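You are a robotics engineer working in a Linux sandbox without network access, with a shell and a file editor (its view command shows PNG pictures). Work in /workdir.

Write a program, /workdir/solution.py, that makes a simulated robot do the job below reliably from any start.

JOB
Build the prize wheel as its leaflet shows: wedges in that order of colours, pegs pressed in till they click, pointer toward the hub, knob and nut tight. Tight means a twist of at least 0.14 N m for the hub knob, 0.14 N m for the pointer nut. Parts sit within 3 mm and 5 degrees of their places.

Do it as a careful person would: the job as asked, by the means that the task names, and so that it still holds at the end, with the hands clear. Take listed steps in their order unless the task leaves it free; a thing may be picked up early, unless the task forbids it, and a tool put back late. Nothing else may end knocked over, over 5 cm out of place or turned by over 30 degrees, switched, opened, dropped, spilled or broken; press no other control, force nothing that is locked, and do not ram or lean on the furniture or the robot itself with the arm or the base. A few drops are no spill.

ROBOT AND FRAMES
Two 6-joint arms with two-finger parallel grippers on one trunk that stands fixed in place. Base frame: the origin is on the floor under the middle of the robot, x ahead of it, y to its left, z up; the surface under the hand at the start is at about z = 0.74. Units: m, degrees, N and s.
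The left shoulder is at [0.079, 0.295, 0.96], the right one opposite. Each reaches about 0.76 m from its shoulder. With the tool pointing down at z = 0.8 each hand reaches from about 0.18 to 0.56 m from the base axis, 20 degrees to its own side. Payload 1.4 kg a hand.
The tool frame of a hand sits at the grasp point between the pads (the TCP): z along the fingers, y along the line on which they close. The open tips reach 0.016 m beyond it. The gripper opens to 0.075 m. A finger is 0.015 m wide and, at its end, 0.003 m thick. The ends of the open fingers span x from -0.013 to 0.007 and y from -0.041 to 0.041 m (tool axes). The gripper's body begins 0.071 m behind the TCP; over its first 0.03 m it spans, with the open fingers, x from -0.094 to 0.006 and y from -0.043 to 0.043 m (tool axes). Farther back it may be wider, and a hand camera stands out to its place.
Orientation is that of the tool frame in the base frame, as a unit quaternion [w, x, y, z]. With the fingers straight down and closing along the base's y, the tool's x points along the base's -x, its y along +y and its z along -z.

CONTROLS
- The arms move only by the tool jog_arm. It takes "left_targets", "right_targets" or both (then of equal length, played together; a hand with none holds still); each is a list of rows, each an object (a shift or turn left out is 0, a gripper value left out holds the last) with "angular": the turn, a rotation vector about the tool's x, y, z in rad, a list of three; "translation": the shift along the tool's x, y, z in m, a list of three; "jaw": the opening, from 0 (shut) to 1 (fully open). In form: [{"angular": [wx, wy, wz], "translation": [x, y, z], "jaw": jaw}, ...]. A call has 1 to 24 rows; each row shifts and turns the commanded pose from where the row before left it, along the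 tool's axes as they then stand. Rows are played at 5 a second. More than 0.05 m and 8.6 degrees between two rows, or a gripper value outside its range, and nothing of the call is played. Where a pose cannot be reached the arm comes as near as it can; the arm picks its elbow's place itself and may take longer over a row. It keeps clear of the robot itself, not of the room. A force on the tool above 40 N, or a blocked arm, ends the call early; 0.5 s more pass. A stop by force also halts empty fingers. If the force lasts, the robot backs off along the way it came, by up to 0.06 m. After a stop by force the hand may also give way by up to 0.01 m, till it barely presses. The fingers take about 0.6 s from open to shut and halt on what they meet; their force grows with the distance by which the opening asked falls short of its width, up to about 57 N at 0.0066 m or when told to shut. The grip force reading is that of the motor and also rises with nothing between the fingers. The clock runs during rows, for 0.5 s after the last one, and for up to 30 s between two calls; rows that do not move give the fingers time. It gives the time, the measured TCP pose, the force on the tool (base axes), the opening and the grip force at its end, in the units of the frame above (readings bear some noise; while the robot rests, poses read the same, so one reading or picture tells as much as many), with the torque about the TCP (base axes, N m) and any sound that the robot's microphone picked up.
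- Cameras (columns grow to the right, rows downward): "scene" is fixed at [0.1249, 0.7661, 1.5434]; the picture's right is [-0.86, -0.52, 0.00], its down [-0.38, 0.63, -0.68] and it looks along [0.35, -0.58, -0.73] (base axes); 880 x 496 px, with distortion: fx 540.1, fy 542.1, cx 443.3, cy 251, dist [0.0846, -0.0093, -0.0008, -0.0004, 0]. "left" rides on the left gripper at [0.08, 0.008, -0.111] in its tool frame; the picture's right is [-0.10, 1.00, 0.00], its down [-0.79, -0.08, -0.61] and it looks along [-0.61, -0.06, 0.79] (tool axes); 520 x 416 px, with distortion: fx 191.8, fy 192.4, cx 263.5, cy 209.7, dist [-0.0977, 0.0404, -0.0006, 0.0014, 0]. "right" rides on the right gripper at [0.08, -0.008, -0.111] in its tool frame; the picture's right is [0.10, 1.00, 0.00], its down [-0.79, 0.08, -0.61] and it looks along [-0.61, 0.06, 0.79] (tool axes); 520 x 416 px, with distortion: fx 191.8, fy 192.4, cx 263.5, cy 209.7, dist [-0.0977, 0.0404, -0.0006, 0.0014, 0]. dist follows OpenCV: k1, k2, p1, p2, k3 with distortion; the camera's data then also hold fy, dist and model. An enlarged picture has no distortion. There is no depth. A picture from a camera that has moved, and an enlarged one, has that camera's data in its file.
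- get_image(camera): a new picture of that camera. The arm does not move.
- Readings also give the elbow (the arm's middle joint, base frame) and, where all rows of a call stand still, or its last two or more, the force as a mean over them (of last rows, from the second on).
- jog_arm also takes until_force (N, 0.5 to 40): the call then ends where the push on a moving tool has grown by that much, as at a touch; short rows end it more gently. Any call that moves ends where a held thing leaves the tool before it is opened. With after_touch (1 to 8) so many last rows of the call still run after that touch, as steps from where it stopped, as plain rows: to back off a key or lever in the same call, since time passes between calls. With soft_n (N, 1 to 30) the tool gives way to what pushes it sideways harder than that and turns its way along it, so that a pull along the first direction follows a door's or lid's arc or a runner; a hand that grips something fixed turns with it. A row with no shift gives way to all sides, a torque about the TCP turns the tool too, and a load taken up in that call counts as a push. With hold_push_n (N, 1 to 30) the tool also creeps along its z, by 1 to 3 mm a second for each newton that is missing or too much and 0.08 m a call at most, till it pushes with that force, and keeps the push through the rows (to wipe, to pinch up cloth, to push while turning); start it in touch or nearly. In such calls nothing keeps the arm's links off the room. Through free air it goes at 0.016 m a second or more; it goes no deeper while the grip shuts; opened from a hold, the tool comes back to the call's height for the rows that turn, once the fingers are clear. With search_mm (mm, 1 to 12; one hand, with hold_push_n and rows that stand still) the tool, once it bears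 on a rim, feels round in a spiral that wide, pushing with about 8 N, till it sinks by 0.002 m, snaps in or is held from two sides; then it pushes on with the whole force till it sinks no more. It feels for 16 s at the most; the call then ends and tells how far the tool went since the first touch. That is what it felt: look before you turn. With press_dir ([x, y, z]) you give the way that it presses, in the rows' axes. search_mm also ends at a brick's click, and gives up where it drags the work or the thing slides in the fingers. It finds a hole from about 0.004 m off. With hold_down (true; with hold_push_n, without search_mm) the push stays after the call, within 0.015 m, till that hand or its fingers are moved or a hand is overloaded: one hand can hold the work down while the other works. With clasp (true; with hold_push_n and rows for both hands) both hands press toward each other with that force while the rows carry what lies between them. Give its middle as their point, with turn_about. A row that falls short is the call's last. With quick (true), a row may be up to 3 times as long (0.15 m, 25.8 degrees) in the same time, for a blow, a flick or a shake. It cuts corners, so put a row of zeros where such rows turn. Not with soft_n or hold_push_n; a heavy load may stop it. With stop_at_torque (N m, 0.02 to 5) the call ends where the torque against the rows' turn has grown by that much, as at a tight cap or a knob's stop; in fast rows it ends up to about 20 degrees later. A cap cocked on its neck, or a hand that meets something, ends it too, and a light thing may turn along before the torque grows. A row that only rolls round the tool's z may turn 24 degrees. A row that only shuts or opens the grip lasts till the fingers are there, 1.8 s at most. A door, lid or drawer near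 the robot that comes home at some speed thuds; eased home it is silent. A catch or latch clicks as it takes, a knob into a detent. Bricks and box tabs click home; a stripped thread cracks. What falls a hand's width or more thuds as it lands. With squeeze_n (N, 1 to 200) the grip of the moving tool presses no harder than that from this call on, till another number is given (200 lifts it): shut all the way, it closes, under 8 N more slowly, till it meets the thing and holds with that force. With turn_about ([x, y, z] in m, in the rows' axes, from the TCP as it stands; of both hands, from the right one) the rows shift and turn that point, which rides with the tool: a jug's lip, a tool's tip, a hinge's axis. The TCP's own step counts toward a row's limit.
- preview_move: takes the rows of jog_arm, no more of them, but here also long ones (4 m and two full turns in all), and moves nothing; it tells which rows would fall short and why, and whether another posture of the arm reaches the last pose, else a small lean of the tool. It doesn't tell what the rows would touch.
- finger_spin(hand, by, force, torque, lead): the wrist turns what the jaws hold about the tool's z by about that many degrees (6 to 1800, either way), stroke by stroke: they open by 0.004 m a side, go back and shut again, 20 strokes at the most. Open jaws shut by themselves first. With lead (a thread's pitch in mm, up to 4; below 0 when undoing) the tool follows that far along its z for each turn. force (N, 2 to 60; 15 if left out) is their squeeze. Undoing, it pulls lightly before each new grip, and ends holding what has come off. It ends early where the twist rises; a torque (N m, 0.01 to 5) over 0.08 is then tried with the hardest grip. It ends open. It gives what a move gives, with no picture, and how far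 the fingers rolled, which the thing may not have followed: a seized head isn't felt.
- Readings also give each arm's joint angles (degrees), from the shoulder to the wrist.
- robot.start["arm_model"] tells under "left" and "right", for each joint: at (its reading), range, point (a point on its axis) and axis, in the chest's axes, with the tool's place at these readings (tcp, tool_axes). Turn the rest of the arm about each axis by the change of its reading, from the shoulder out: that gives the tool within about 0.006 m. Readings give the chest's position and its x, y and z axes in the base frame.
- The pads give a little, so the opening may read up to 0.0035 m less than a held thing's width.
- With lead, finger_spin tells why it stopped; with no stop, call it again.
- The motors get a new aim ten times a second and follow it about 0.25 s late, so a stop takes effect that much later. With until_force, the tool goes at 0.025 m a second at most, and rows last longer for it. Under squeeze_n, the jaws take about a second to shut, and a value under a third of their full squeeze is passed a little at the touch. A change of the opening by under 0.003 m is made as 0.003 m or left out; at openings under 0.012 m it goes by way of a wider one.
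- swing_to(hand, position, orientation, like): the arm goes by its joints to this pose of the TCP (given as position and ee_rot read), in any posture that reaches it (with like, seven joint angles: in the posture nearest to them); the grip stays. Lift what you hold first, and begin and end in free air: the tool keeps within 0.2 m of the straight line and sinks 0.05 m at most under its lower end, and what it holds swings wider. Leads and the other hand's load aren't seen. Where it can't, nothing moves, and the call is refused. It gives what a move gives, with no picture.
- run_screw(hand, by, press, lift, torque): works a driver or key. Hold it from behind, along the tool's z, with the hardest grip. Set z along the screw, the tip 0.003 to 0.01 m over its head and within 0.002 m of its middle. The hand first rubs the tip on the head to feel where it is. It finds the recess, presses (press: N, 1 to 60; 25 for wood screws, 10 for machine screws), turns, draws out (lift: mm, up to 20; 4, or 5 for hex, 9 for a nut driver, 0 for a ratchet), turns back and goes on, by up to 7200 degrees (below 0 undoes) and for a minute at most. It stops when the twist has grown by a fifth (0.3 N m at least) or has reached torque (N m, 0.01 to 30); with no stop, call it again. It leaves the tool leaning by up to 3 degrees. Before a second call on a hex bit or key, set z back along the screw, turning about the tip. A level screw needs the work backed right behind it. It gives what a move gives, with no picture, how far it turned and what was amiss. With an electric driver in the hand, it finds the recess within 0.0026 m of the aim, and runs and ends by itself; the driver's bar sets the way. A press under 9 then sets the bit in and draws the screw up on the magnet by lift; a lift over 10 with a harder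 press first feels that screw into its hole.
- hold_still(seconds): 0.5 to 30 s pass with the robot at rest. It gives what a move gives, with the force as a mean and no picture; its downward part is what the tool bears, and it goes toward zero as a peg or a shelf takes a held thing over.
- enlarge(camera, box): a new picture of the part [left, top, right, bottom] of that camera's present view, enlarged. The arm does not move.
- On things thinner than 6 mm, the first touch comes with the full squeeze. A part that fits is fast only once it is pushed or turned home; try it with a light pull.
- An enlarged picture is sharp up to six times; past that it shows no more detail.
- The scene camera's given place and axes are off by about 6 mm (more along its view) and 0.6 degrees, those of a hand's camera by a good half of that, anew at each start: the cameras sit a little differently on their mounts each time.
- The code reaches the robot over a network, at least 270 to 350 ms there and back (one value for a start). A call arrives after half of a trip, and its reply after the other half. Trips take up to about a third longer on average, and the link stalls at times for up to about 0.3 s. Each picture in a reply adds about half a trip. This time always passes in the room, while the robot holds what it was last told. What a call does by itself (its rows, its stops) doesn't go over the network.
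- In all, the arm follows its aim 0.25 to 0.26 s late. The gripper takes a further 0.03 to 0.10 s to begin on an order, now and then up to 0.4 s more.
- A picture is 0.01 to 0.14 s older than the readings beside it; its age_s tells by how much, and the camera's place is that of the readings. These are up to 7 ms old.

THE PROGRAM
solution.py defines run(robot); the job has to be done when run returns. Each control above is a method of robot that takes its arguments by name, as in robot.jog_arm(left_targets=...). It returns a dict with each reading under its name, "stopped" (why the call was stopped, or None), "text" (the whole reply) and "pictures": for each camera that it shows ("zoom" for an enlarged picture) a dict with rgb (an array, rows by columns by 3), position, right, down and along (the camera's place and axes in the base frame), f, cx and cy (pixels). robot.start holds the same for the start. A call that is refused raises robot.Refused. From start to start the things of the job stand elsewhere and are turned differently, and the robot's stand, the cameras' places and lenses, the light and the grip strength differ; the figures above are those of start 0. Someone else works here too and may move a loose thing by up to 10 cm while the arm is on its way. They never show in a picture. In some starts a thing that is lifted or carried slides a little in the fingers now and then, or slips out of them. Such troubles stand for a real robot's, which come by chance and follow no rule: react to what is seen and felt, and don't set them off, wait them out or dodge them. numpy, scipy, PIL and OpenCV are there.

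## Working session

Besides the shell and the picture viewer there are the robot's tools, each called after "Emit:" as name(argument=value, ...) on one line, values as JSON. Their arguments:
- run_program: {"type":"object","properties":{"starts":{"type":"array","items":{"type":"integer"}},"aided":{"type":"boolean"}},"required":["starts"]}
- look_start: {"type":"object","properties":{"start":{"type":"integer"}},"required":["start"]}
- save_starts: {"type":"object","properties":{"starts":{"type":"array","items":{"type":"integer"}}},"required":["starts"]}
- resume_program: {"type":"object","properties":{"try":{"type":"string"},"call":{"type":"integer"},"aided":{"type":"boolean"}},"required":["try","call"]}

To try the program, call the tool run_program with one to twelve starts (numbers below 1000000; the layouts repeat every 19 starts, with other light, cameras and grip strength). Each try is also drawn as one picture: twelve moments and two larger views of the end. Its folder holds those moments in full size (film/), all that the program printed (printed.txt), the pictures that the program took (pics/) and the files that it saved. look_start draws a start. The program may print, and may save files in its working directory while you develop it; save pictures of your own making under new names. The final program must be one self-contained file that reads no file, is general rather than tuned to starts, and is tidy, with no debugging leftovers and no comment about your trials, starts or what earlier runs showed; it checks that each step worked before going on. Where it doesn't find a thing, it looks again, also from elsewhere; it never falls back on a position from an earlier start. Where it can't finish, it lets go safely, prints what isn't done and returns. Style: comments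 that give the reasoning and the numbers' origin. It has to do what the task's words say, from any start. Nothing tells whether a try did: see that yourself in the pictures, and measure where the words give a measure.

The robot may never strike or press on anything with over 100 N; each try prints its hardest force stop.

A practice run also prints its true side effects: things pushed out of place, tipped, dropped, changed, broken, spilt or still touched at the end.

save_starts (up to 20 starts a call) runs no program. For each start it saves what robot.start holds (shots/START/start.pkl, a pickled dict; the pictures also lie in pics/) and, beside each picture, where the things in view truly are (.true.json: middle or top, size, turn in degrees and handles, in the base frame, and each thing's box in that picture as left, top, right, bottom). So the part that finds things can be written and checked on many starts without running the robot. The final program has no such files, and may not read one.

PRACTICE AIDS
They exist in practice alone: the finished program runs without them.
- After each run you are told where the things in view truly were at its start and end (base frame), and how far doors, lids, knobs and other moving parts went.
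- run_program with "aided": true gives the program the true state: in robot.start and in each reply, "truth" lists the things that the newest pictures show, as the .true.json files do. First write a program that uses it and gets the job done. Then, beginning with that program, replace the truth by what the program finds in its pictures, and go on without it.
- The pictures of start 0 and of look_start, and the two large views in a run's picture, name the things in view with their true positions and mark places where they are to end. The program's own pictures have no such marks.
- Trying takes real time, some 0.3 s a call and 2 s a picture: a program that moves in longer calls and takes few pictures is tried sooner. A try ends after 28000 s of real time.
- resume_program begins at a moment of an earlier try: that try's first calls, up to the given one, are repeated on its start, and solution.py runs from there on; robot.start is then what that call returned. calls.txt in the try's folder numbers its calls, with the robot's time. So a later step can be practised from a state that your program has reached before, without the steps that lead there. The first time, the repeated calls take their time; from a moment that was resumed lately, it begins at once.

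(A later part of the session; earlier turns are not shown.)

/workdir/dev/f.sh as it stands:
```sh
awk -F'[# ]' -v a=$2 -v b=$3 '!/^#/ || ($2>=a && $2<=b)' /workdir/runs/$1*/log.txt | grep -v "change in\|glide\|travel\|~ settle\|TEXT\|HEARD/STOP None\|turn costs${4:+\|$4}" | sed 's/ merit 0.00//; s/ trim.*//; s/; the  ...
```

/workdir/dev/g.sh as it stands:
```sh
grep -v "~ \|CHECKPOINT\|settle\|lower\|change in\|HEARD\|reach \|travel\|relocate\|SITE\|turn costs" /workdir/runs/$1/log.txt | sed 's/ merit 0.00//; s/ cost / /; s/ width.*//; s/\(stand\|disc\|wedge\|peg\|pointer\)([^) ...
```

```bash
cd /workdir; for s in 55 57 58 59 61 62 68 69; do echo == $s $(grep -h TROUBLE runs/052_start$s/log.txt | sed 's/TROUBLE the//; s/arm was stopped.*/STOP/' | cut -c1-50 | tr '\n' ';'); done; grep -v "~ \|CHECKP\|settle\|inspect\|change in\|relocate\|lower\|reach\|gap\|push\|lean\|sight disc\|turn costs" runs/052_start57/log.txt | sed 's/\(stand\|disc\|wedge\|pointer\|bearing\)([^)]*)//g; s/ merit 0.00//' | grep -v " T *$" | awk -F'[# ]' '$2>480' | cut -c1-130 | head -130
```

```text
== 55 #157 peg 3 is not where it was;#610 peg 5 does not go in;
== 57 #361 purple wedge is not where it was;#629 peg 5 is not where it was;#763 peg 3 does not go in;#895 TROUBLE no hand can move the peg 5 as it has ;#1012 peg 5 is nowhere to be seen;#1040 peg 5 is not where it was;#1148 peg 5 is nowhere to be seen;#1216 TROUBLE no hand can move the peg 5 as it has;#1326 peg 5 is nowhere to be seen;#1349 TROUBLE no hand can move the peg 5 as it has;#1468 peg 5 is nowhere to be seen;#1594 peg 5 is nowhere to be seen;
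== 58 #122 peg 4 is not where it was;
== 59 #279 green wedge is not where it was;#628 fingers did not close on the peg 4;#634 peg 4 is not where it was;
== 61 #1076 stand is not where it was;#1097 stand is not where it was;#1118 stand is not where it was;
== 62 #136 left STOP;#142 peg 3 is not where it was;#681 fingers did not close on the peg 4;
== 68 #701 fingers did not close on the peg 5;
== 69 #190 purple wedge is not where it was;
#482 T        peg(432,187,60 y0 t1)
#483 T        peg(432,187,62 y0 t1)
#485 spot peg 2 q 0.84 merit 0.49 [1.1 -1.8 -0.3] [-0.9 -0.3 3.8]
#485 HOVER peg 2 left 0.04
#489 spot peg 2 q 0.92 merit 0.84 [-0.2 1.6 0.0] [-0.1 0.8 1.7]
#494 T        peg(433,187,59 y0 t0)
#495 T peg(432,187,53 y0 t0)
#495 HEARD/STOP snap None
#497 T        peg(433,187,55 y0 t1)
#500 spot peg 2 q 0.95 merit 0.85 [0.5 -0.1 -0.1] [-0.8 0.5 1.4]
#500 PLAN peg 6 left cost 5.82 final False tilt 0.00 width 14.00 span 14.00
#503 spot peg 6 q 0.91 merit 0.88 [0.1 -0.0 -0.2] [0.2 -0.9 0.8]
#510 held peg 6 q 0.84 [-0.3 -0.3 0.2] [0.4 0.4 0.1]
#514 PLAN peg 6 left cost 2.58 final True tilt 28.00 width 14.00 span 14.00
#518 spot peg 6 q 0.86 merit 0.86 [0.1 0.1 0.1] [0.3 0.2 0.7]
#522 T peg(450,492,9 y51 t91)
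#526 held peg 6 q 0.74 [-0.1 0.1 0.0] [0.1 0.4 -0.6]
#528 spot purple wedge q 0.90 merit 0.48 [0.0 -0.1 -0.6] [-0.4 -0.8 -0.2]
#531 probe sunk 3.33 [-0.4 0.6] [-0.7 -0.3 1.2]
#532 T  peg(375,76,70 y0 t2)
#532 probe sunk 6.34 [-2.0 1.0] [-0.7 0.2 2.3]
#533 T        peg(382,74,68 y0 t1) peg(428,189,56 y0 t2)
#536 T        peg(377,76,60 y0 t0) peg(434,186,57 y0 t2)
#537 T        peg(377,77,62 y0 t1) peg(434,187,55 y0 t0)
#539 spot peg 6 q 0.78 merit 0.45 [-1.1 -0.6 -1.1] [-0.9 1.1 3.3]
#539 HOVER peg 6 left 0.04
#543 spot peg 6 q 0.96 merit 0.88 [1.2 1.7 0.0] [0.5 -0.5 1.5]
#548 T        peg(377,76,58 y0 t0) peg(433,186,57 y0 t2)
#549 T peg(377,76,53 y0 t0)
#549 HEARD/STOP snap None
#551 T        peg(378,76,55 y0 t1) peg(433,187,55 y0 t0)
#554 spot peg 6 q 0.97 merit 0.86 [-0.7 0.2 0.2] [-0.2 0.3 0.9]
#554 PLAN peg 5 left cost 7.57 final False tilt 16.00 width 14.00 span 14.00
#557 spot peg 5 q 0.90 merit 0.88 [0.1 -0.1 0.1] [1.2 -0.0 0.8]
#564 held peg 5 q 0.85 [-0.4 -0.2 0.4] [-0.2 -0.8 0.1]
#568 PLAN peg 5 left cost 2.47 final True tilt 28.00 width 14.00 span 14.00
#571 spot peg 5 q 0.85 merit 0.85 [0.2 0.0 0.2] [0.1 -0.1 0.8]
#575 T peg(425,499,7 y10 t90)
#579 held peg 5 q 0.78 [0.4 -0.5 -0.3] [0.6 -0.2 -1.0]
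#581 spot yellow wedge q 0.94 merit 0.47 [0.0 0.2 0.1] [0.1 -0.0 -0.2]
#584 probe sunk 3.25 [-0.5 -0.0] [-0.7 0.9 2.0]
#585 probe sunk 4.78 [-0.7 0.4] [-0.7 0.1 2.5]
#586 T        peg(375,78,55 y0 t2) peg(436,185,55 y0 t1) peg(467,132,68 y0 t1)
#587 T      peg(467,134,62 y0 t1)
#588 T       peg(433,186,55 y0 t0)
#590 spot peg 5 q 0.83 merit 0.41 [0.3 -2.2 -0.1] [-0.8 0.1 2.6]
#626 found peg 5 0.68 [366.3 313.5 17.3] 0
#626 PLAN peg 5 left cost 7.90 final False tilt 6.72 width 14.00 span 14.00
#629 spot peg 5 q 0.15 merit 0.08 [0.0 0.0 16.2] [5.1 2.1 -0.0]
#629 TROUBLE the peg 5 is not where it was
#677 found peg 5 0.59 [733.1 190.7 33.1] 2
#677 PLAN peg 3 left cost 7.92 final False tilt 8.00 width 14.00 span 14.00
#680 spot peg 3 q 0.89 merit 0.87 [0.0 -0.3 0.4] [-0.3 0.0 1.1]
#688 held peg 3 q 0.83 [-0.9 -0.5 0.1] [1.2 -0.8 0.0]
#692 PLAN peg 3 left cost 2.58 final True tilt 28.00 width 14.00 span 14.00
#696 spot peg 3 q 0.84 merit 0.83 [0.2 0.1 0.1] [-1.1 -0.2 0.9]
#704 held peg 3 q 0.73 [0.8 -0.2 -0.3] [0.8 -0.3 -1.0]
#706 spot yellow wedge q 0.86 merit 0.43 [0.1 0.1 0.0] [-0.2 0.0 -0.2]
#708 T  peg(464,134,62 y0 t13)
#713 T        peg(373,78,55 y0 t0) peg(436,185,55 y0 t0) peg(463,129,64 y0 t14)
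#714 T  peg(464,128,63 y0 t12)
#714 probe sunk -2.95 [4.7 -1.6] [-0.8 0.7 3.5]
#715 T       peg(373,79,56 y0 t2)
#715 probe sunk -2.26 [5.4 -2.0] [-0.9 0.9 4.2]
#716 probe sunk -2.03 [5.6 -2.3] [-1.8 0.4 4.3]
#717 probe sunk -1.63 [5.6 -3.3] [0.6 0.2 4.2]
#718 T  peg(465,126,61 y0 t11)
#718 probe sunk -0.91 [6.4 -3.2] [0.0 -0.5 4.6]
#719 T        peg(368,82,55 y0 t0) peg(442,181,55 y0 t0) peg(464,122,62 y0 t11)
#723 held peg 3 q 0.75 [-0.1 -0.3 -0.1] [-0.0 0.1 -0.1]
#725 spot yellow wedge q 0.85 merit 0.43 [0.1 0.1 -0.2] [-0.6 0.0 -0.2]
#726 T        peg(364,84,55 y0 t0) peg(446,177,55 y0 t0) peg(463,117,62 y0 t11)
#728 T       peg(361,87,55 y0 t0) peg(449,175,55 y0 t0) peg(462,114,62 y0 t12)
#729 probe sunk -0.91 [0.5 -0.8] [-2.1 0.6 3.3]
#730 probe sunk -0.64 [1.1 -1.4] [-2.5 0.5 2.8]
#731 T        peg(360,89,56 y0 t2) peg(462,111,61 y0 t11)
#731 probe sunk 0.54 [0.8 -3.1] [-2.8 0.3 4.7]
#732 probe sunk 0.68 [1.4 -3.3] [-1.6 1.5 3.3]
#733 probe sunk 1.86 [1.1 -4.1] [-1.7 0.9 5.5]
#734 T        peg(358,91,55 y0 t0) peg(452,172,55 y0 t0)
#737 held peg 3 q 0.76 [0.0 0.2 0.0] [-0.1 -0.0 0.1]
#739 spot yellow wedge q 0.79 merit 0.40 [0.1 0.1 0.0] [-0.4 0.1 -0.2]
#740 T        peg(454,169,55 y0 t0) peg(460,107,62 y0 t11)
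#741 T        peg(354,96,55 y0 t0) peg(456,166,55 y0 t0) peg(458,103,62 y0 t12)
#743 probe sunk -0.46 [1.9 -0.9] [0.3 -0.5 1.8]
#744 T       peg(353,98,56 y0 t2) peg(458,102,61 y0 t10)
#744 probe sunk 0.65 [2.7 -1.1] [-3.1 -0.8 2.2]
#745 T  peg(458,163,54 y0 t2)
#745 probe sunk 1.43 [2.2 -2.5] [-2.0 -0.2 3.1]
#746 probe sunk 1.70 [2.0 -2.9] [-2.9 0.2 3.6]
#747 probe sunk 1.90 [1.6 -3.8] [-2.3 0.0 4.9]
#748 T        peg(351,101,55 y0 t0) peg(459,162,55 y0 t0) peg(456,99,62 y0 t12)
#751 held peg 3 q 0.68 [-0.5 0.3 0.2] [-0.0 -0.2 0.1]
#753 spot yellow wedge q 0.74 merit 0.37 [0.0 -0.1 0.2] [-0.5 0.2 -0.0]
#755 T        peg(348,107,55 y0 t0) peg(462,155,55 y0 t0) peg(451,94,62 y0 t12)
#758 probe sunk -0.20 [-0.1 -0.4] [-3.0 -0.6 2.1]
#759 T        peg(347,110,56 y0 t2) peg(463,152,54 y0 t2) peg(450,91,61 y0 t10)
#759 probe sunk 0.32 [-0.0 -1.8] [-3.6 -0.2 2.6]
#760 probe sunk 0.59 [-0.5 -2.6] [-1.4 -1.5 1.7]
#761 probe sunk 1.33 [-0.8 -4.0] [3.2 0.0 2.5]
#762 probe sunk 1.88 [-1.1 -5.1] [0.5 2.0 4.1]
#763 T        peg(346,114,55 y0 t0) peg(464,149,55 y0 t0) peg(447,89,62 y0 t11)
#763 TROUBLE the peg 3 does not go in
#782 PLAN peg 3 left cost 2.38 final True tilt 28.00 width 14.00 span 14.00
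#786 spot peg 3 q 0.85 merit 0.85 [0.1 0.1 -0.2] [0.1 0.9 0.1]
#794 held peg 3 q 0.79 [0.1 0.6 -0.0] [1.2 0.0 -1.3]
#796 spot orange wedge q 0.84 merit 0.42 [0.0 -0.0 -0.1] [0.1 0.5 -0.2]
#800 probe sunk 6.13 [-2.1 1.4] [-1.0 0.5 0.3]
#804 spot peg 3 q 0.78 merit 0.39 [0.5 -1.5 0.1] [0.5 0.1 1.8]
#813 HOVER peg 3 left 0.04
#817 spot peg 3 q 0.88 merit 0.63 [0.3 -0.5 0.0] [0.3 0.6 -0.1]
#822 T        peg(345,115,56 y0 t2) peg(465,148,54 y0 t2)
#823 HEARD/STOP snap None
#824 T        peg(345,115,55 y0 t0) peg(465,148,54 y0 t0)
#828 spot peg 3 q 0.93 merit 0.65 [0.6 -0.5 0.3] [-0.5 0.3 1.0]
#828 PLAN peg 4 left cost 12.79 final False tilt 34.00 width 37.00 span 37.00
#831 spot peg 4 q 0.87 merit 0.81 [-0.1 0.0 -1.2] [-1.1 -0.7 -0.1]
#835 draw in 34.00 [90.0 0.0 40.0]
#839 held peg 4 q 0.80 [-0.2 -0.2 -0.6] [-0.4 0.2 -0.9]
#843 PLAN peg 4 left cost 2.31 final True tilt 28.00 width 14.00 span 14.00
#846 spot peg 4 q 0.88 merit 0.87 [-0.2 -0.2 1.3] [0.6 -0.4 0.6]
#854 held peg 4 q 0.71 [-0.1 0.5 0.1] [0.9 -0.1 -0.7]
#856 spot red wedge q 0.84 merit 0.44 [-0.0 0.0 0.2] [-0.1 -0.3 -0.2]
#864 probe sunk 5.77 [-2.1 1.2] [-0.9 -0.2 -1.0]
#865 T        peg(393,71,68 y0 t1) peg(346,111,55 y0 t1) peg(463,152,55 y0 t1) peg(450,91,61 y0 t10)
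#868 T        peg(388,72,60 y0 t0) peg(345,117,54 y0 t2) peg(465,146,56 y0 t2) peg(445,86,62 y0 t11)
#869 T        peg(388,73,62 y0 t1) peg(345,117,55 y0 t0) peg(466,146,55 y0 t0)
#871 spot peg 4 q 0.77 merit 0.39 [-2.0 -1.1 -0.3] [-1.0 0.4 3.8]
#880 HOVER peg 4 left 0.07
#884 spot peg 4 q 0.96 merit 0.76 [-0.4 -0.6 -0.0] [-0.0 0.2 1.1]
```

```bash
cd /workdir; ls runs | tail -25; wc -l dev/src/*; W=220 bash dev/f.sh 052_start57 575 640
```

```text
048_start40
048_start42
048_start43
049_start38
050_start38
051_start41
051_start44
051_start45
051_start46
051_start48
051_start50
051_start51
051_start52
051_start53
051_start54
052_start55
052_start56
052_start57
052_start58
052_start59
052_start61
052_start62
052_start66
052_start68
052_start69
   113 dev/src/00_head.py
    96 dev/src/10_chain.py
   252 dev/src/20_arm.py
   108 dev/src/30_calib.py
   101 dev/src/40_shapes.py
    64 dev/src/42_parts.py
   139 dev/src/44_kinds.py
   115 dev/src/45_fit.py
   241 dev/src/50_find.py
    71 dev/src/55_bench.py
   126 dev/src/60_plan.py
   231 dev/src/62_model.py
   290 dev/src/70_hands.py
   243 dev/src/75_fitting.py
   104 dev/src/78_review.py
   235 dev/src/80_job.py
  2529 total
#575 T peg(425,499,7 y10 t90)
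#575 gap 12.90 of 14.00
#576 ~ T peg(499,203,102 y169 t22)
#577 ~ T peg(471,136,104 y0 t1)
#578 ~ T peg(467,134,100 y0 t1)
#579 held peg 5 q 0.78 [0.4 -0.5 -0.3] [0.6 -0.2 -1.0]
#580 sight disc q 0.56 [0.0 0.0 -0.1] [-0.7 0.3 0.1]
#581 spot yellow wedge q 0.94 merit 0.47 [0.0 0.2 0.1] [0.1 -0.0 -0.2]
#582 ~ T peg(467,134,80 y0 t1)
#583 settle [-1.2 -0.4 -1.8]
#584 ~ T peg(466,135,73 y0 t1)
#584 probe sunk 3.25 [-0.5 -0.0] [-0.7 0.9 2.0]
#585 ~ T peg(466,135,71 y0 t1)
#585 probe sunk 4.78 [-0.7 0.4] [-0.7 0.1 2.5]
#586 T disc(405,131,49 y120 t1) wedge(433,84,50 y-60 t1) wedge(460,131,50 y0 t1) wedge(433,179,51 y60 t1) wedge(378,179,52 y120 t1) wedge(350,132,53 y-180 t1) wedge(377,84,52 y-119 t1) peg(375,78,55 y0 t2) peg(436,185,55
#586 lower 8.21 -> 4.38 push 0.00 [2.2 -2.9] 3.70
#587 T disc(405,131,49 y123 t2) wedge(435,85,51 y-57 t2) wedge(460,134,50 y3 t2) wedge(430,180,50 y63 t2) wedge(350,129,53 y-177 t2) peg(467,134,62 y0 t1)
#587 lower 4.38 -> -2.00 push 3.00 [1.6 0.1] 3.40
#588 T disc(405,131,49 y123 t0) wedge(434,85,51 y-57 t0) wedge(459,134,51 y3 t0) wedge(430,180,51 y63 t0) wedge(375,178,51 y122 t0) wedge(350,129,51 y-177 t0) peg(433,186,55 y0 t0)
#590 spot peg 5 q 0.83 merit 0.41 [0.3 -2.2 -0.1] [-0.8 0.1 2.6]
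#590 CHECKPOINT
#599 relocate disc 0.59 [-0.0 -0.0 -0.4] [0.5 0.1 -0.4]
#599 relocate stand 0.54 [0.0 -0.0 0.1] [0.5 0.0 0.0]
#599 inspect red wedge 0.86 0.74 [0.2 -0.1 0.1] [-0.2 0.1 -0.1]
#599 inspect yellow wedge 0.89 0.36 [-0.1 -0.2 -0.0] [-1.0 -0.0 0.3]
#599 inspect blue wedge 0.85 0.68 [-0.0 -0.5 0.1] [-0.5 -0.3 -0.1]
#599 inspect orange wedge 0.77 0.28 [0.4 0.2 -0.4] [-0.6 0.4 0.2]
#599 inspect green wedge 0.82 0.74 [0.0 -0.1 0.5] [-0.5 0.2 0.3]
#599 inspect purple wedge 0.89 0.81 [-0.2 -0.4 0.8] [-0.6 -0.3 -0.2]
#599 inspect peg 1 0.93 0.69 [0.3 0.1 -0.1] [-0.4 0.3 1.7]
#599 inspect peg 2 0.92 0.75 [0.2 0.0 -1.1] [-0.7 0.0 1.1]
#599 inspect peg 5 0.55 0.34 [1.9 -1.3 -0.5] [-0.8 0.9 3.0]
#599 inspect peg 6 0.91 0.72 [-0.1 0.1 -0.2] [-0.4 0.2 1.0]
#599 inspect peg 5 0.25 0.04 [0.0 0.0 0.0] [0.0 0.0 0.0]
#599 inspect peg 5 0.20 0.03 [0.0 0.0 0.0] [0.0 0.0 0.0]
#599 inspect peg 5 0.29 0.10 [-21.8 -25.6 -0.7] [-0.3 -1.7 -1.1]
#599 inspect peg 5 0.55 0.34 [2.1 -1.2 0.7] [-0.6 0.9 8.5]
#599 inspect peg 5 0.57 0.35 [2.2 -1.2 0.0] [-0.9 1.1 -0.7]
#599 inspect peg 5 0.55 0.34 [2.6 -1.4 0.2] [-1.0 1.3 -4.5]
#599 inspect peg 5 0.19 0.01 [0.0 0.0 0.0] [0.0 0.0 0.0]
#599 inspect peg 5 0.22 0.03 [0.0 0.0 0.0] [0.0 0.0 0.0]
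#599 inspect peg 5 0.22 0.03 [0.0 0.0 0.0] [0.0 0.0 0.0]
#599 CHECKPOINT
#626 found peg 5 0.68 [366.3 313.5 17.3] 0
#626 CHECKPOINT
#626 PLAN peg 5 left cost 7.90 final False tilt 6.72 width 14.00 span 14.00
#629 spot peg 5 q 0.15 merit 0.08 [0.0 0.0 16.2] [5.1 2.1 -0.0]
#629 TROUBLE the peg 5 is not where it was
#632 CHECKPOINT
```

```bash
cd /workdir; cat dev/src/78_review.py dev/src/80_job.py
```

```text
# ---------------------------------------------------------------------------------------------
# Looking the assembly over
# ---------------------------------------------------------------------------------------------

# A part under one that sits right sits right too, and is mostly hidden.
COVERS = {BEARING: DISC, DISC: WEDGE, COLLAR: KNOB, POST: POINTER, POINTER: NUT}
ON_ROD = (POST, POINTER, NUT)


def is_off(part, pose):
    """Whether a part that is seen at this pose is out of its seat. The pictures err by up to 2 mm;
    a peg that has not clicked stands 8 mm proud, and a wedge on a rib 5 mm."""
    if part.shape is WEDGE:    # its peg will draw it in
        moves = carry(pose, WEDGE.corners) - carry(part.pose, WEDGE.corners)
        return moves[:, 2].max() > 2.8 * MM or length(moves).max() > 5 * MM
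    return length(place_of(pose) - place_of(part.pose)) > (4 if part.shape is PEG else 2.5) * MM


def relocate(bench, views, parts, turns, yaw, doubt):
    """Finds the stand or the wheel again, trying it at these turns from where it was, give or take
    yaw degrees and doubt millimetres."""
    shape, finds = joined(parts), []
    screens = [(part.shape, part.pose) for part in bench.assembly() if part not in parts]
    start, spread = flattened(parts[0].pose, bench.height_of(parts[0])), spread_of(0.2, yaw, doubt, 0.5)
    for angle in turns:
        pose, _, quality = fit_to_views(views, shape, start @ turn(2, angle * DEG), spread, screens)
        finds.append((quality, pose))
        if quality > 0.55:
            break
    quality, pose = max(finds, key=lambda find: find[0])
    note('relocate', parts[0].name, quality, difference(pose, parts[0].pose)[:3] / DEG, difference(pose, parts[0].pose)[3:] / MM)  # dev
    if quality < 0.28:
        if len(bench.assembly()) == 1:
            bench.stand.lose()
        raise Trouble(f"the {parts[0].name} is not where it was")
    bench.move_on_axle(parts, pose)


def match_colours(bench, views):
    """The wheel's edges look alike at six turns; the colours tell which one it stands at."""
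    wheel, poses = bench.wheel(), bench.disc.pose @ turn(2, np.arange(6) * 60 * DEG)
    wedges = [(part, inverse(bench.disc.pose) @ part.pose) for part in wheel if part.shape is WEDGE]
    fits = [sum(colour_fit(views, WEDGE, pose @ seat, part.colour) for part, seat in wedges) for pose in poses]
    bench.move_together(wheel, poses[np.argmax(fits)])


def refit(bench, views, part, pose, spread):
    """Where a part on the stand is seen near this pose, and how sure that is (1: barely enough)."""
    screens = [(other.shape, other.pose) for other in bench.assembly() if other is not part]
    seen, _, quality = fit_to_views(views, part.shape, pose, spread, screens)
    merit = quality * colour_fit(views, part.shape, seen, part.colour)
    note('inspect', part.name, quality, merit, difference(seen, pose)[:3] / DEG, difference(seen, pose)[3:] / MM)  # dev
    return seen, merit / (0.42 if part.shape is PEG else 0.2)    # the wedges' white lettering looks half like a peg


def inspect(bench, views, part):
    """Takes back what the pictures do not bear out of a part that is thought to be in its place."""
    spread = spread_of(3, 4, 2, 3) if part.shape is WEDGE or not part.done else spread_of(1, 4, 1, 4)
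    pose, merit = refit(bench, views, part, part.pose, spread)
    pinned = part.shape is WEDGE and any(other.shape is PEG and apart(place_of(other.pose), place_of(part.pose)) < 0.02
                                         for other in bench.wheel())
    if merit < 1:
        if not part.fast and not pinned and part.strokes < 7:    # a full turn of thread holds
            part.lose()
    elif part.shape in (PEG, KNOB, NUT):
        if not part.fast or pose[2, 3] - part.pose[2, 3] > 4 * MM:
            part.pose, part.fast = pose, False
    elif is_off(part, pose) and not pinned:
        part.pose, part.fitted = pose, False


def look_in_seats(bench, views, part):
    """A missing part may have dropped into its place, or nearly."""
    seats = bench.seats(part)[0][::1 if part.shape is WEDGE else len(SPINS)]
    guesses = [(0, 3), (10, 5), (14, 14)] if part.shape is PEG else [(0, 3), (6, 6)]    # height and doubt of the lean
    finds = [(*refit(bench, views, part, shift(z=height * MM) @ seat, spread_of(lean, 4, 2, 2.5)), seat)
             for seat in seats for height, lean in guesses]
    pose, merit, part.pose = max(finds, key=lambda find: find[1])
    if merit < 1.2:
        part.pose = None
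    elif part.shape in (PEG, KNOB, NUT):
        part.pose, part.fitted = pose, True
    elif is_off(part, pose):
        part.pose, part.rest = pose, part.rests[0]
    else:
        part.fitted = True


def review(bench, views, on_rod):
    """Checks the parts round the axle, or those on the rod, in pictures that were aimed at them."""
    if on_rod:    # the pictures' own error is taken out first
        relocate(bench, views, bench.fixed(), [0], 0.3, 1.5)
    else:
        if bench.disc.fitted:
            relocate(bench, views, bench.wheel(), [0, 30], 12, 6)
            match_colours(bench, views)
        relocate(bench, views, bench.fixed(), [0, 40, -40, 80, -80], 12, 0.7 if bench.disc.fitted else 6)
    shapes = {part.shape for part in bench.assembly()}
    for part in bench.assembly()[1:]:
        if (part.shape in ON_ROD) == on_rod and COVERS.get(part.shape) not in shapes:
            inspect(bench, views, part)
    for part in bench.due():
        if (part.shape in ON_ROD) == on_rod and part.pose is None:
            look_in_seats(bench, views, part)
# ---------------------------------------------------------------------------------------------
# The job
# ---------------------------------------------------------------------------------------------

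# Views of the table for the left hand (mirrored for the right): x, y, height, heading, tilt. They
# also move every joint widely, which the calibration needs.
SURVEY = [(0.30, 0.42, 0.24, 0, 0), (0.42, 0.50, 0.19, -20, 15), (0.55, 0.36, 0.21, 10, 17),
          (0.42, 0.35, 0.18, -70, 45), (0.36, 0.33, 0.19, 0, -15), (0.40, 0.25, 0.29, -55, 20),
          (0.50, 0.20, 0.19, 10, 15), (0.30, 0.17, 0.23, 50, 5), (0.50, 0.10, 0.23, -10, 30),
          (0.38, 0.08, 0.19, -100, -15), (0.46, -0.02, 0.22, -15, 35), (0.32, 0.05, 0.26, -20, 15),
          (0.40, 0.22, 0.18, -15, 55)]
# Middles of the patches in which the table is searched from near by.
AREAS = np.array([(x, y, 0.0) for y in (0.55, 0.33, 0.11, -0.11, -0.33) for x in (0.38, 0.6)])
# What a part may lie on besides the table: a flat part, the rack, the stand's plate, the disc, a wedge.
FLOORS = (12 * MM, RACK_TOP, 20 * MM, 44.8 * MM, 56.8 * MM)

MOVES = 150                 # about 50 make the whole job
MISHAPS, REPEATS = 25, 4    # put up with in all, and of the same one


class Job(Fitter):

    @property
    def setbacks(self):
        """What is worth another attempt. A ValueError comes from a fit or plan that had nothing to go by."""
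        return Trouble, self.arm.robot.Refused, ValueError

    def survey(self):
        """Pictures of the whole table from both hands."""
        pictures = []
        for arm in self.arms:
            self.arm, side = arm, np.sign(arm.chain.base[1])
            for x, y, z, heading, tilt in SURVEY:
                arm.sweep([arm.chain.joints(hand_pose([x, y * side, z], heading * side * DEG, tilt * DEG))], FULL_GAP)
                pictures.append(arm.picture())
            arm.sweep([arm.chain.joints(arm.berth)])
        return pictures

    def find(self, plans, parts):
        """Gives these parts the likeliest poses that no other part has."""
        bench, kinds = self.bench, collections.defaultdict(list)
        for part in sorted(parts, key=lambda part: -part.shape.size):
            kinds[part.shape, part.colour].append(part)
        for alike in kinds.values():
            finds = [find for plan in plans for find in plan.candidates(alike[0], len(alike), bench.placed())]
            for merit, pose, rest in sorted(finds, key=lambda find: -find[0]):
                if alike and merit > alike[0].merit_needed(pose) and not is_taken(alike[0], pose, bench.placed()):
                    part = alike.pop(0)
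                    part.pose, part.rest = pose, rest
                    note('found', part.name, merit, place_of(pose) / MM, part.rests.index(rest), level=1 + (len(parts) > 3))  # dev

    def find_lost(self, pictures):
        """On the table first, then on top of other things."""
        bench = self.bench
        overlooked = [part for part in bench.lost() if not part.lost_at]
        self.find([Plan(pictures)], bench.lost())
        for part in set(overlooked) - set(bench.lost()):    # till now it was taken for a fixture
            bench.fixtures[grown(plan_of(part.shape, part.pose), 10 * MM) > 0] = 0
        if bench.lost():
            shelves = [(floor, bench.shelf(floor)) for floor in FLOORS]
            self.find([Plan(pictures, floor, 2, shelf) for floor, shelf in shelves if shelf.any()], bench.lost())
        for part in bench.placed(bench.assembly()):
            part.lay(part.pose)

    def prepare(self):
        """Calibrates both arms on the room, and finds the kit."""
        self.arms[1].sweep([self.arms[1].chain.joints(self.arms[1].berth)])
        pictures = self.survey()
        calibrate(self.arms, pictures)
        self.take_stock(pictures)

    def take_stock(self, pictures):
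        bench, parts = self.bench, list(self.bench.parts.values())
        for arm in self.arms:
            arm.table_shade = table_shade([picture for picture in pictures if picture.arm is arm])
        self.find([Plan(pictures, 0.0, 7)], [part for part in parts if part.shape.size > 0.09])
        level(self.arms, pictures, parts)
        for part in parts:
            part.pose = None
        self.find([Plan(pictures)], parts)
        level(self.arms, pictures, parts)
        bench.inside, bench.fixtures = table_and_fixtures(pictures, bench.placed())
        self.find_lost(pictures)
        bench.inside, bench.fixtures = table_and_fixtures(pictures, bench.placed())

    def search(self, part):
        """Looks for a lost part round the place where it last was, then all over the table."""
        # Each search is a little off the one before, for new views.
        bench, places = self.bench, AREAS + 0.03 * turn(2, 2.4 * (part.sought + len(part.lost_at)))[:3, 0]
        if part.lost_at:
            places = [at_height(part.lost_at[-1], 0.0), *places[np.argsort(apart(places, part.lost_at[-1]))]]
        for place in places:
            pictures = self.look_round(place, 0.13)
            for other in bench.placed(bench.assembly()):    # what fell may have knocked other things on
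                near = apart(place_of(other.pose), place) < 0.13
                views = best_views(pictures, other.shape, other.pose, 3) if near else []
                if views and all(colour_fit([view], other.shape, other.pose, other.colour) < 0.35 for view in views):
                    note('gone', other.name)  # dev
                    other.lose()
            self.find_lost(pictures)
            if part.pose is not None:
                return
        part.sought, self.unsure = part.sought + 1, bench.stand.fitted    # it may have dropped into its seat
        raise Trouble(f"the {part.name} is nowhere to be seen")

    def look_over(self):
        """Looks at the assembly from several sides, and corrects what is believed of it."""
        bench = self.bench
        review(bench, self.look_round(place_of(bench.stand.pose) + 0.04 * UP, 0.11), False)
        if any(part.shape in ON_ROD for part in bench.assembly() + bench.due()):
            review(bench, self.look_round(place_of(bench.stand.pose @ shift(ROD_X * MM, 0, 0.07)), 0.07), True)
        self.unsure = False

    def carry_out(self, leg):
        note('PLAN', leg.part.name, leg.arm.side, 'cost', leg.cost, 'final', leg.final, 'tilt', (np.pi - lean_of(leg.part.pose @ leg.grip.hold)) / DEG, 'width', leg.grip.width / MM, 'span', leg.grip.span / MM)  # dev
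        self.use(leg.arm)
        self.take(leg.part, leg.grip)
        if leg.final:
            self.fit(leg.part, leg.goal)
        else:
            self.put_down(leg.goal)

    def bring_stand(self):
        """Clears the way for the stand, one part a time, and then draws it to where the hands work best."""
        bench, stand, stuck = self.bench, self.bench.stand, []
        while True:
            site, reserved, in_way = bench.choose_site(stuck)
            note('SITE', place_of(site) / MM, [part.name for part in in_way])  # dev
            if not in_way:
                break
            for planner in (bench.plan_aside, bench.plan_access):
                leg = best_of(planner(part, site, reserved) for part in in_way)
                if leg.part:
                    return self.carry_out(leg)
            stuck += in_way
        if apart(place_of(site), place_of(stand.pose)) > 15 * MM:
            ends = np.array([stand.pose, site])
            costs = grip_costs(self.arms, bench.obstacles([stand]), stand.rest.firm, ends).sum(1)
            hold, width, _ = self.hover_over(stand, stand.rest.firm, costs)
            self.sight([stand], place_of(stand.pose), 0.08, 1)
            self.slide([stand], stand, hold, width, [site])
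            self.sight([stand], place_of(stand.pose), 0.08, 4)
        stand.fitted = True

    def work_on(self, parts):
        """One move toward getting these parts of a step done."""
        bench, shape = self.bench, parts[0].shape
        for part in parts:    # a peg that has keeled over in its hole is taken out and put in again
            if shape is PEG and part.fitted and lean_of(part.pose) > 15 * DEG:
                part.fitted, part.rest = False, part.rests[1]
        begun = [part for part in parts if part.fitted]
        if shape is STAND:
            self.bring_stand()
        elif begun:
            (self.press if shape is PEG else self.screw)(begun[0])
        else:
            leg = bench.plan(parts)
            if shape in (WEDGE, PEG) and (angle := bench.handier_turn(leg.part or parts[0])):
                return self.turn_wheel(angle)
            if np.isinf(leg.cost):
                site = bench.stand.pose
                leg = best_of(bench.plan_access(part, site, plan_of(FINISHED, site)) for part in parts)
            if np.isinf(leg.cost):
                parts[0].lose()    # it may be something else that lies there
                raise Trouble(f"no hand can move the {parts[0].name} as it has to")
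            self.carry_out(leg)
        if shape in (WEDGE, PEG, NUT) and all(part.done for part in parts):
            self.unsure = True

    def advance(self):
        """Does the next thing that the state of the work calls for; False when there is none."""
        bench, parts = self.bench, self.bench.due()
        # The leaflet shows the red wedge under the pointer. That is set while the hub is free, and at the end.
        red = bench.parts["red wedge"]
        askew = wrap(yaw_of(bench.stand.pose) - yaw_of(red.pose)) if not parts or parts[0].shape is COLLAR else 0.0
        # What was sought in vain waits for its turn: it may show once other things have been moved.
        at_hand = [part for part in parts if part.pose is not None]
        wanted = [part for part in bench.lost() if not part.sought or part in parts and not at_hand]
        if bench.inside is None:
            self.prepare()
        elif self.unsure and bench.stand.pose is not None:
            self.look_over()
        elif wanted:
            self.search(wanted[0])
        elif abs(askew) > 3 * DEG:
            self.turn_wheel(askew)
        elif parts:
            self.work_on(at_hand)
        else:
            return False
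        return True

    def build(self):
        """Works on through mishaps, for as long as there is hope."""
        mishaps = collections.Counter()
        for _ in range(MOVES):
            try:
                if self.shaken:
                    self.withdraw()
                checkpoint(self)  # dev
                if not self.advance():
                    return
            except self.setbacks as trouble:
                print(f"Mishap: {trouble}.")
                if not isinstance(trouble, Trouble): note(__import__('traceback').format_exc()[-900:])  # dev
                note('TROUBLE', trouble)  # dev
                mishaps[str(trouble)] += 1
                self.shaken = True
                self.arm.shunned.append(self.arm.joints)
                stand = self.bench.stand.pose
                self.unsure |= stand is not None and apart(place_of(self.arm.pose), place_of(stand)) < 0.13
                if sum(mishaps.values()) > MISHAPS or mishaps[str(trouble)] > REPEATS:
                    return

    def retire(self):
        """Leaves the hands empty and clear, and says how the job stands."""
        for move in [self.withdraw] * self.shaken + [self.park]:
            try:
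                move()
            except self.setbacks as trouble:
                print(f"Mishap: {trouble}.")
        undone = [part.name for part in self.bench.parts.values() if not part.done]
        if undone or self.unsure:
            print("Not done:", ", ".join(undone) or "the last look over the wheel")
        else:
            print("The prize wheel is built.")
        note('RESULT', undone)  # dev


def run(robot):
    job = Job(robot)
    try:
        job.build()
    finally:
        job.retire()
```

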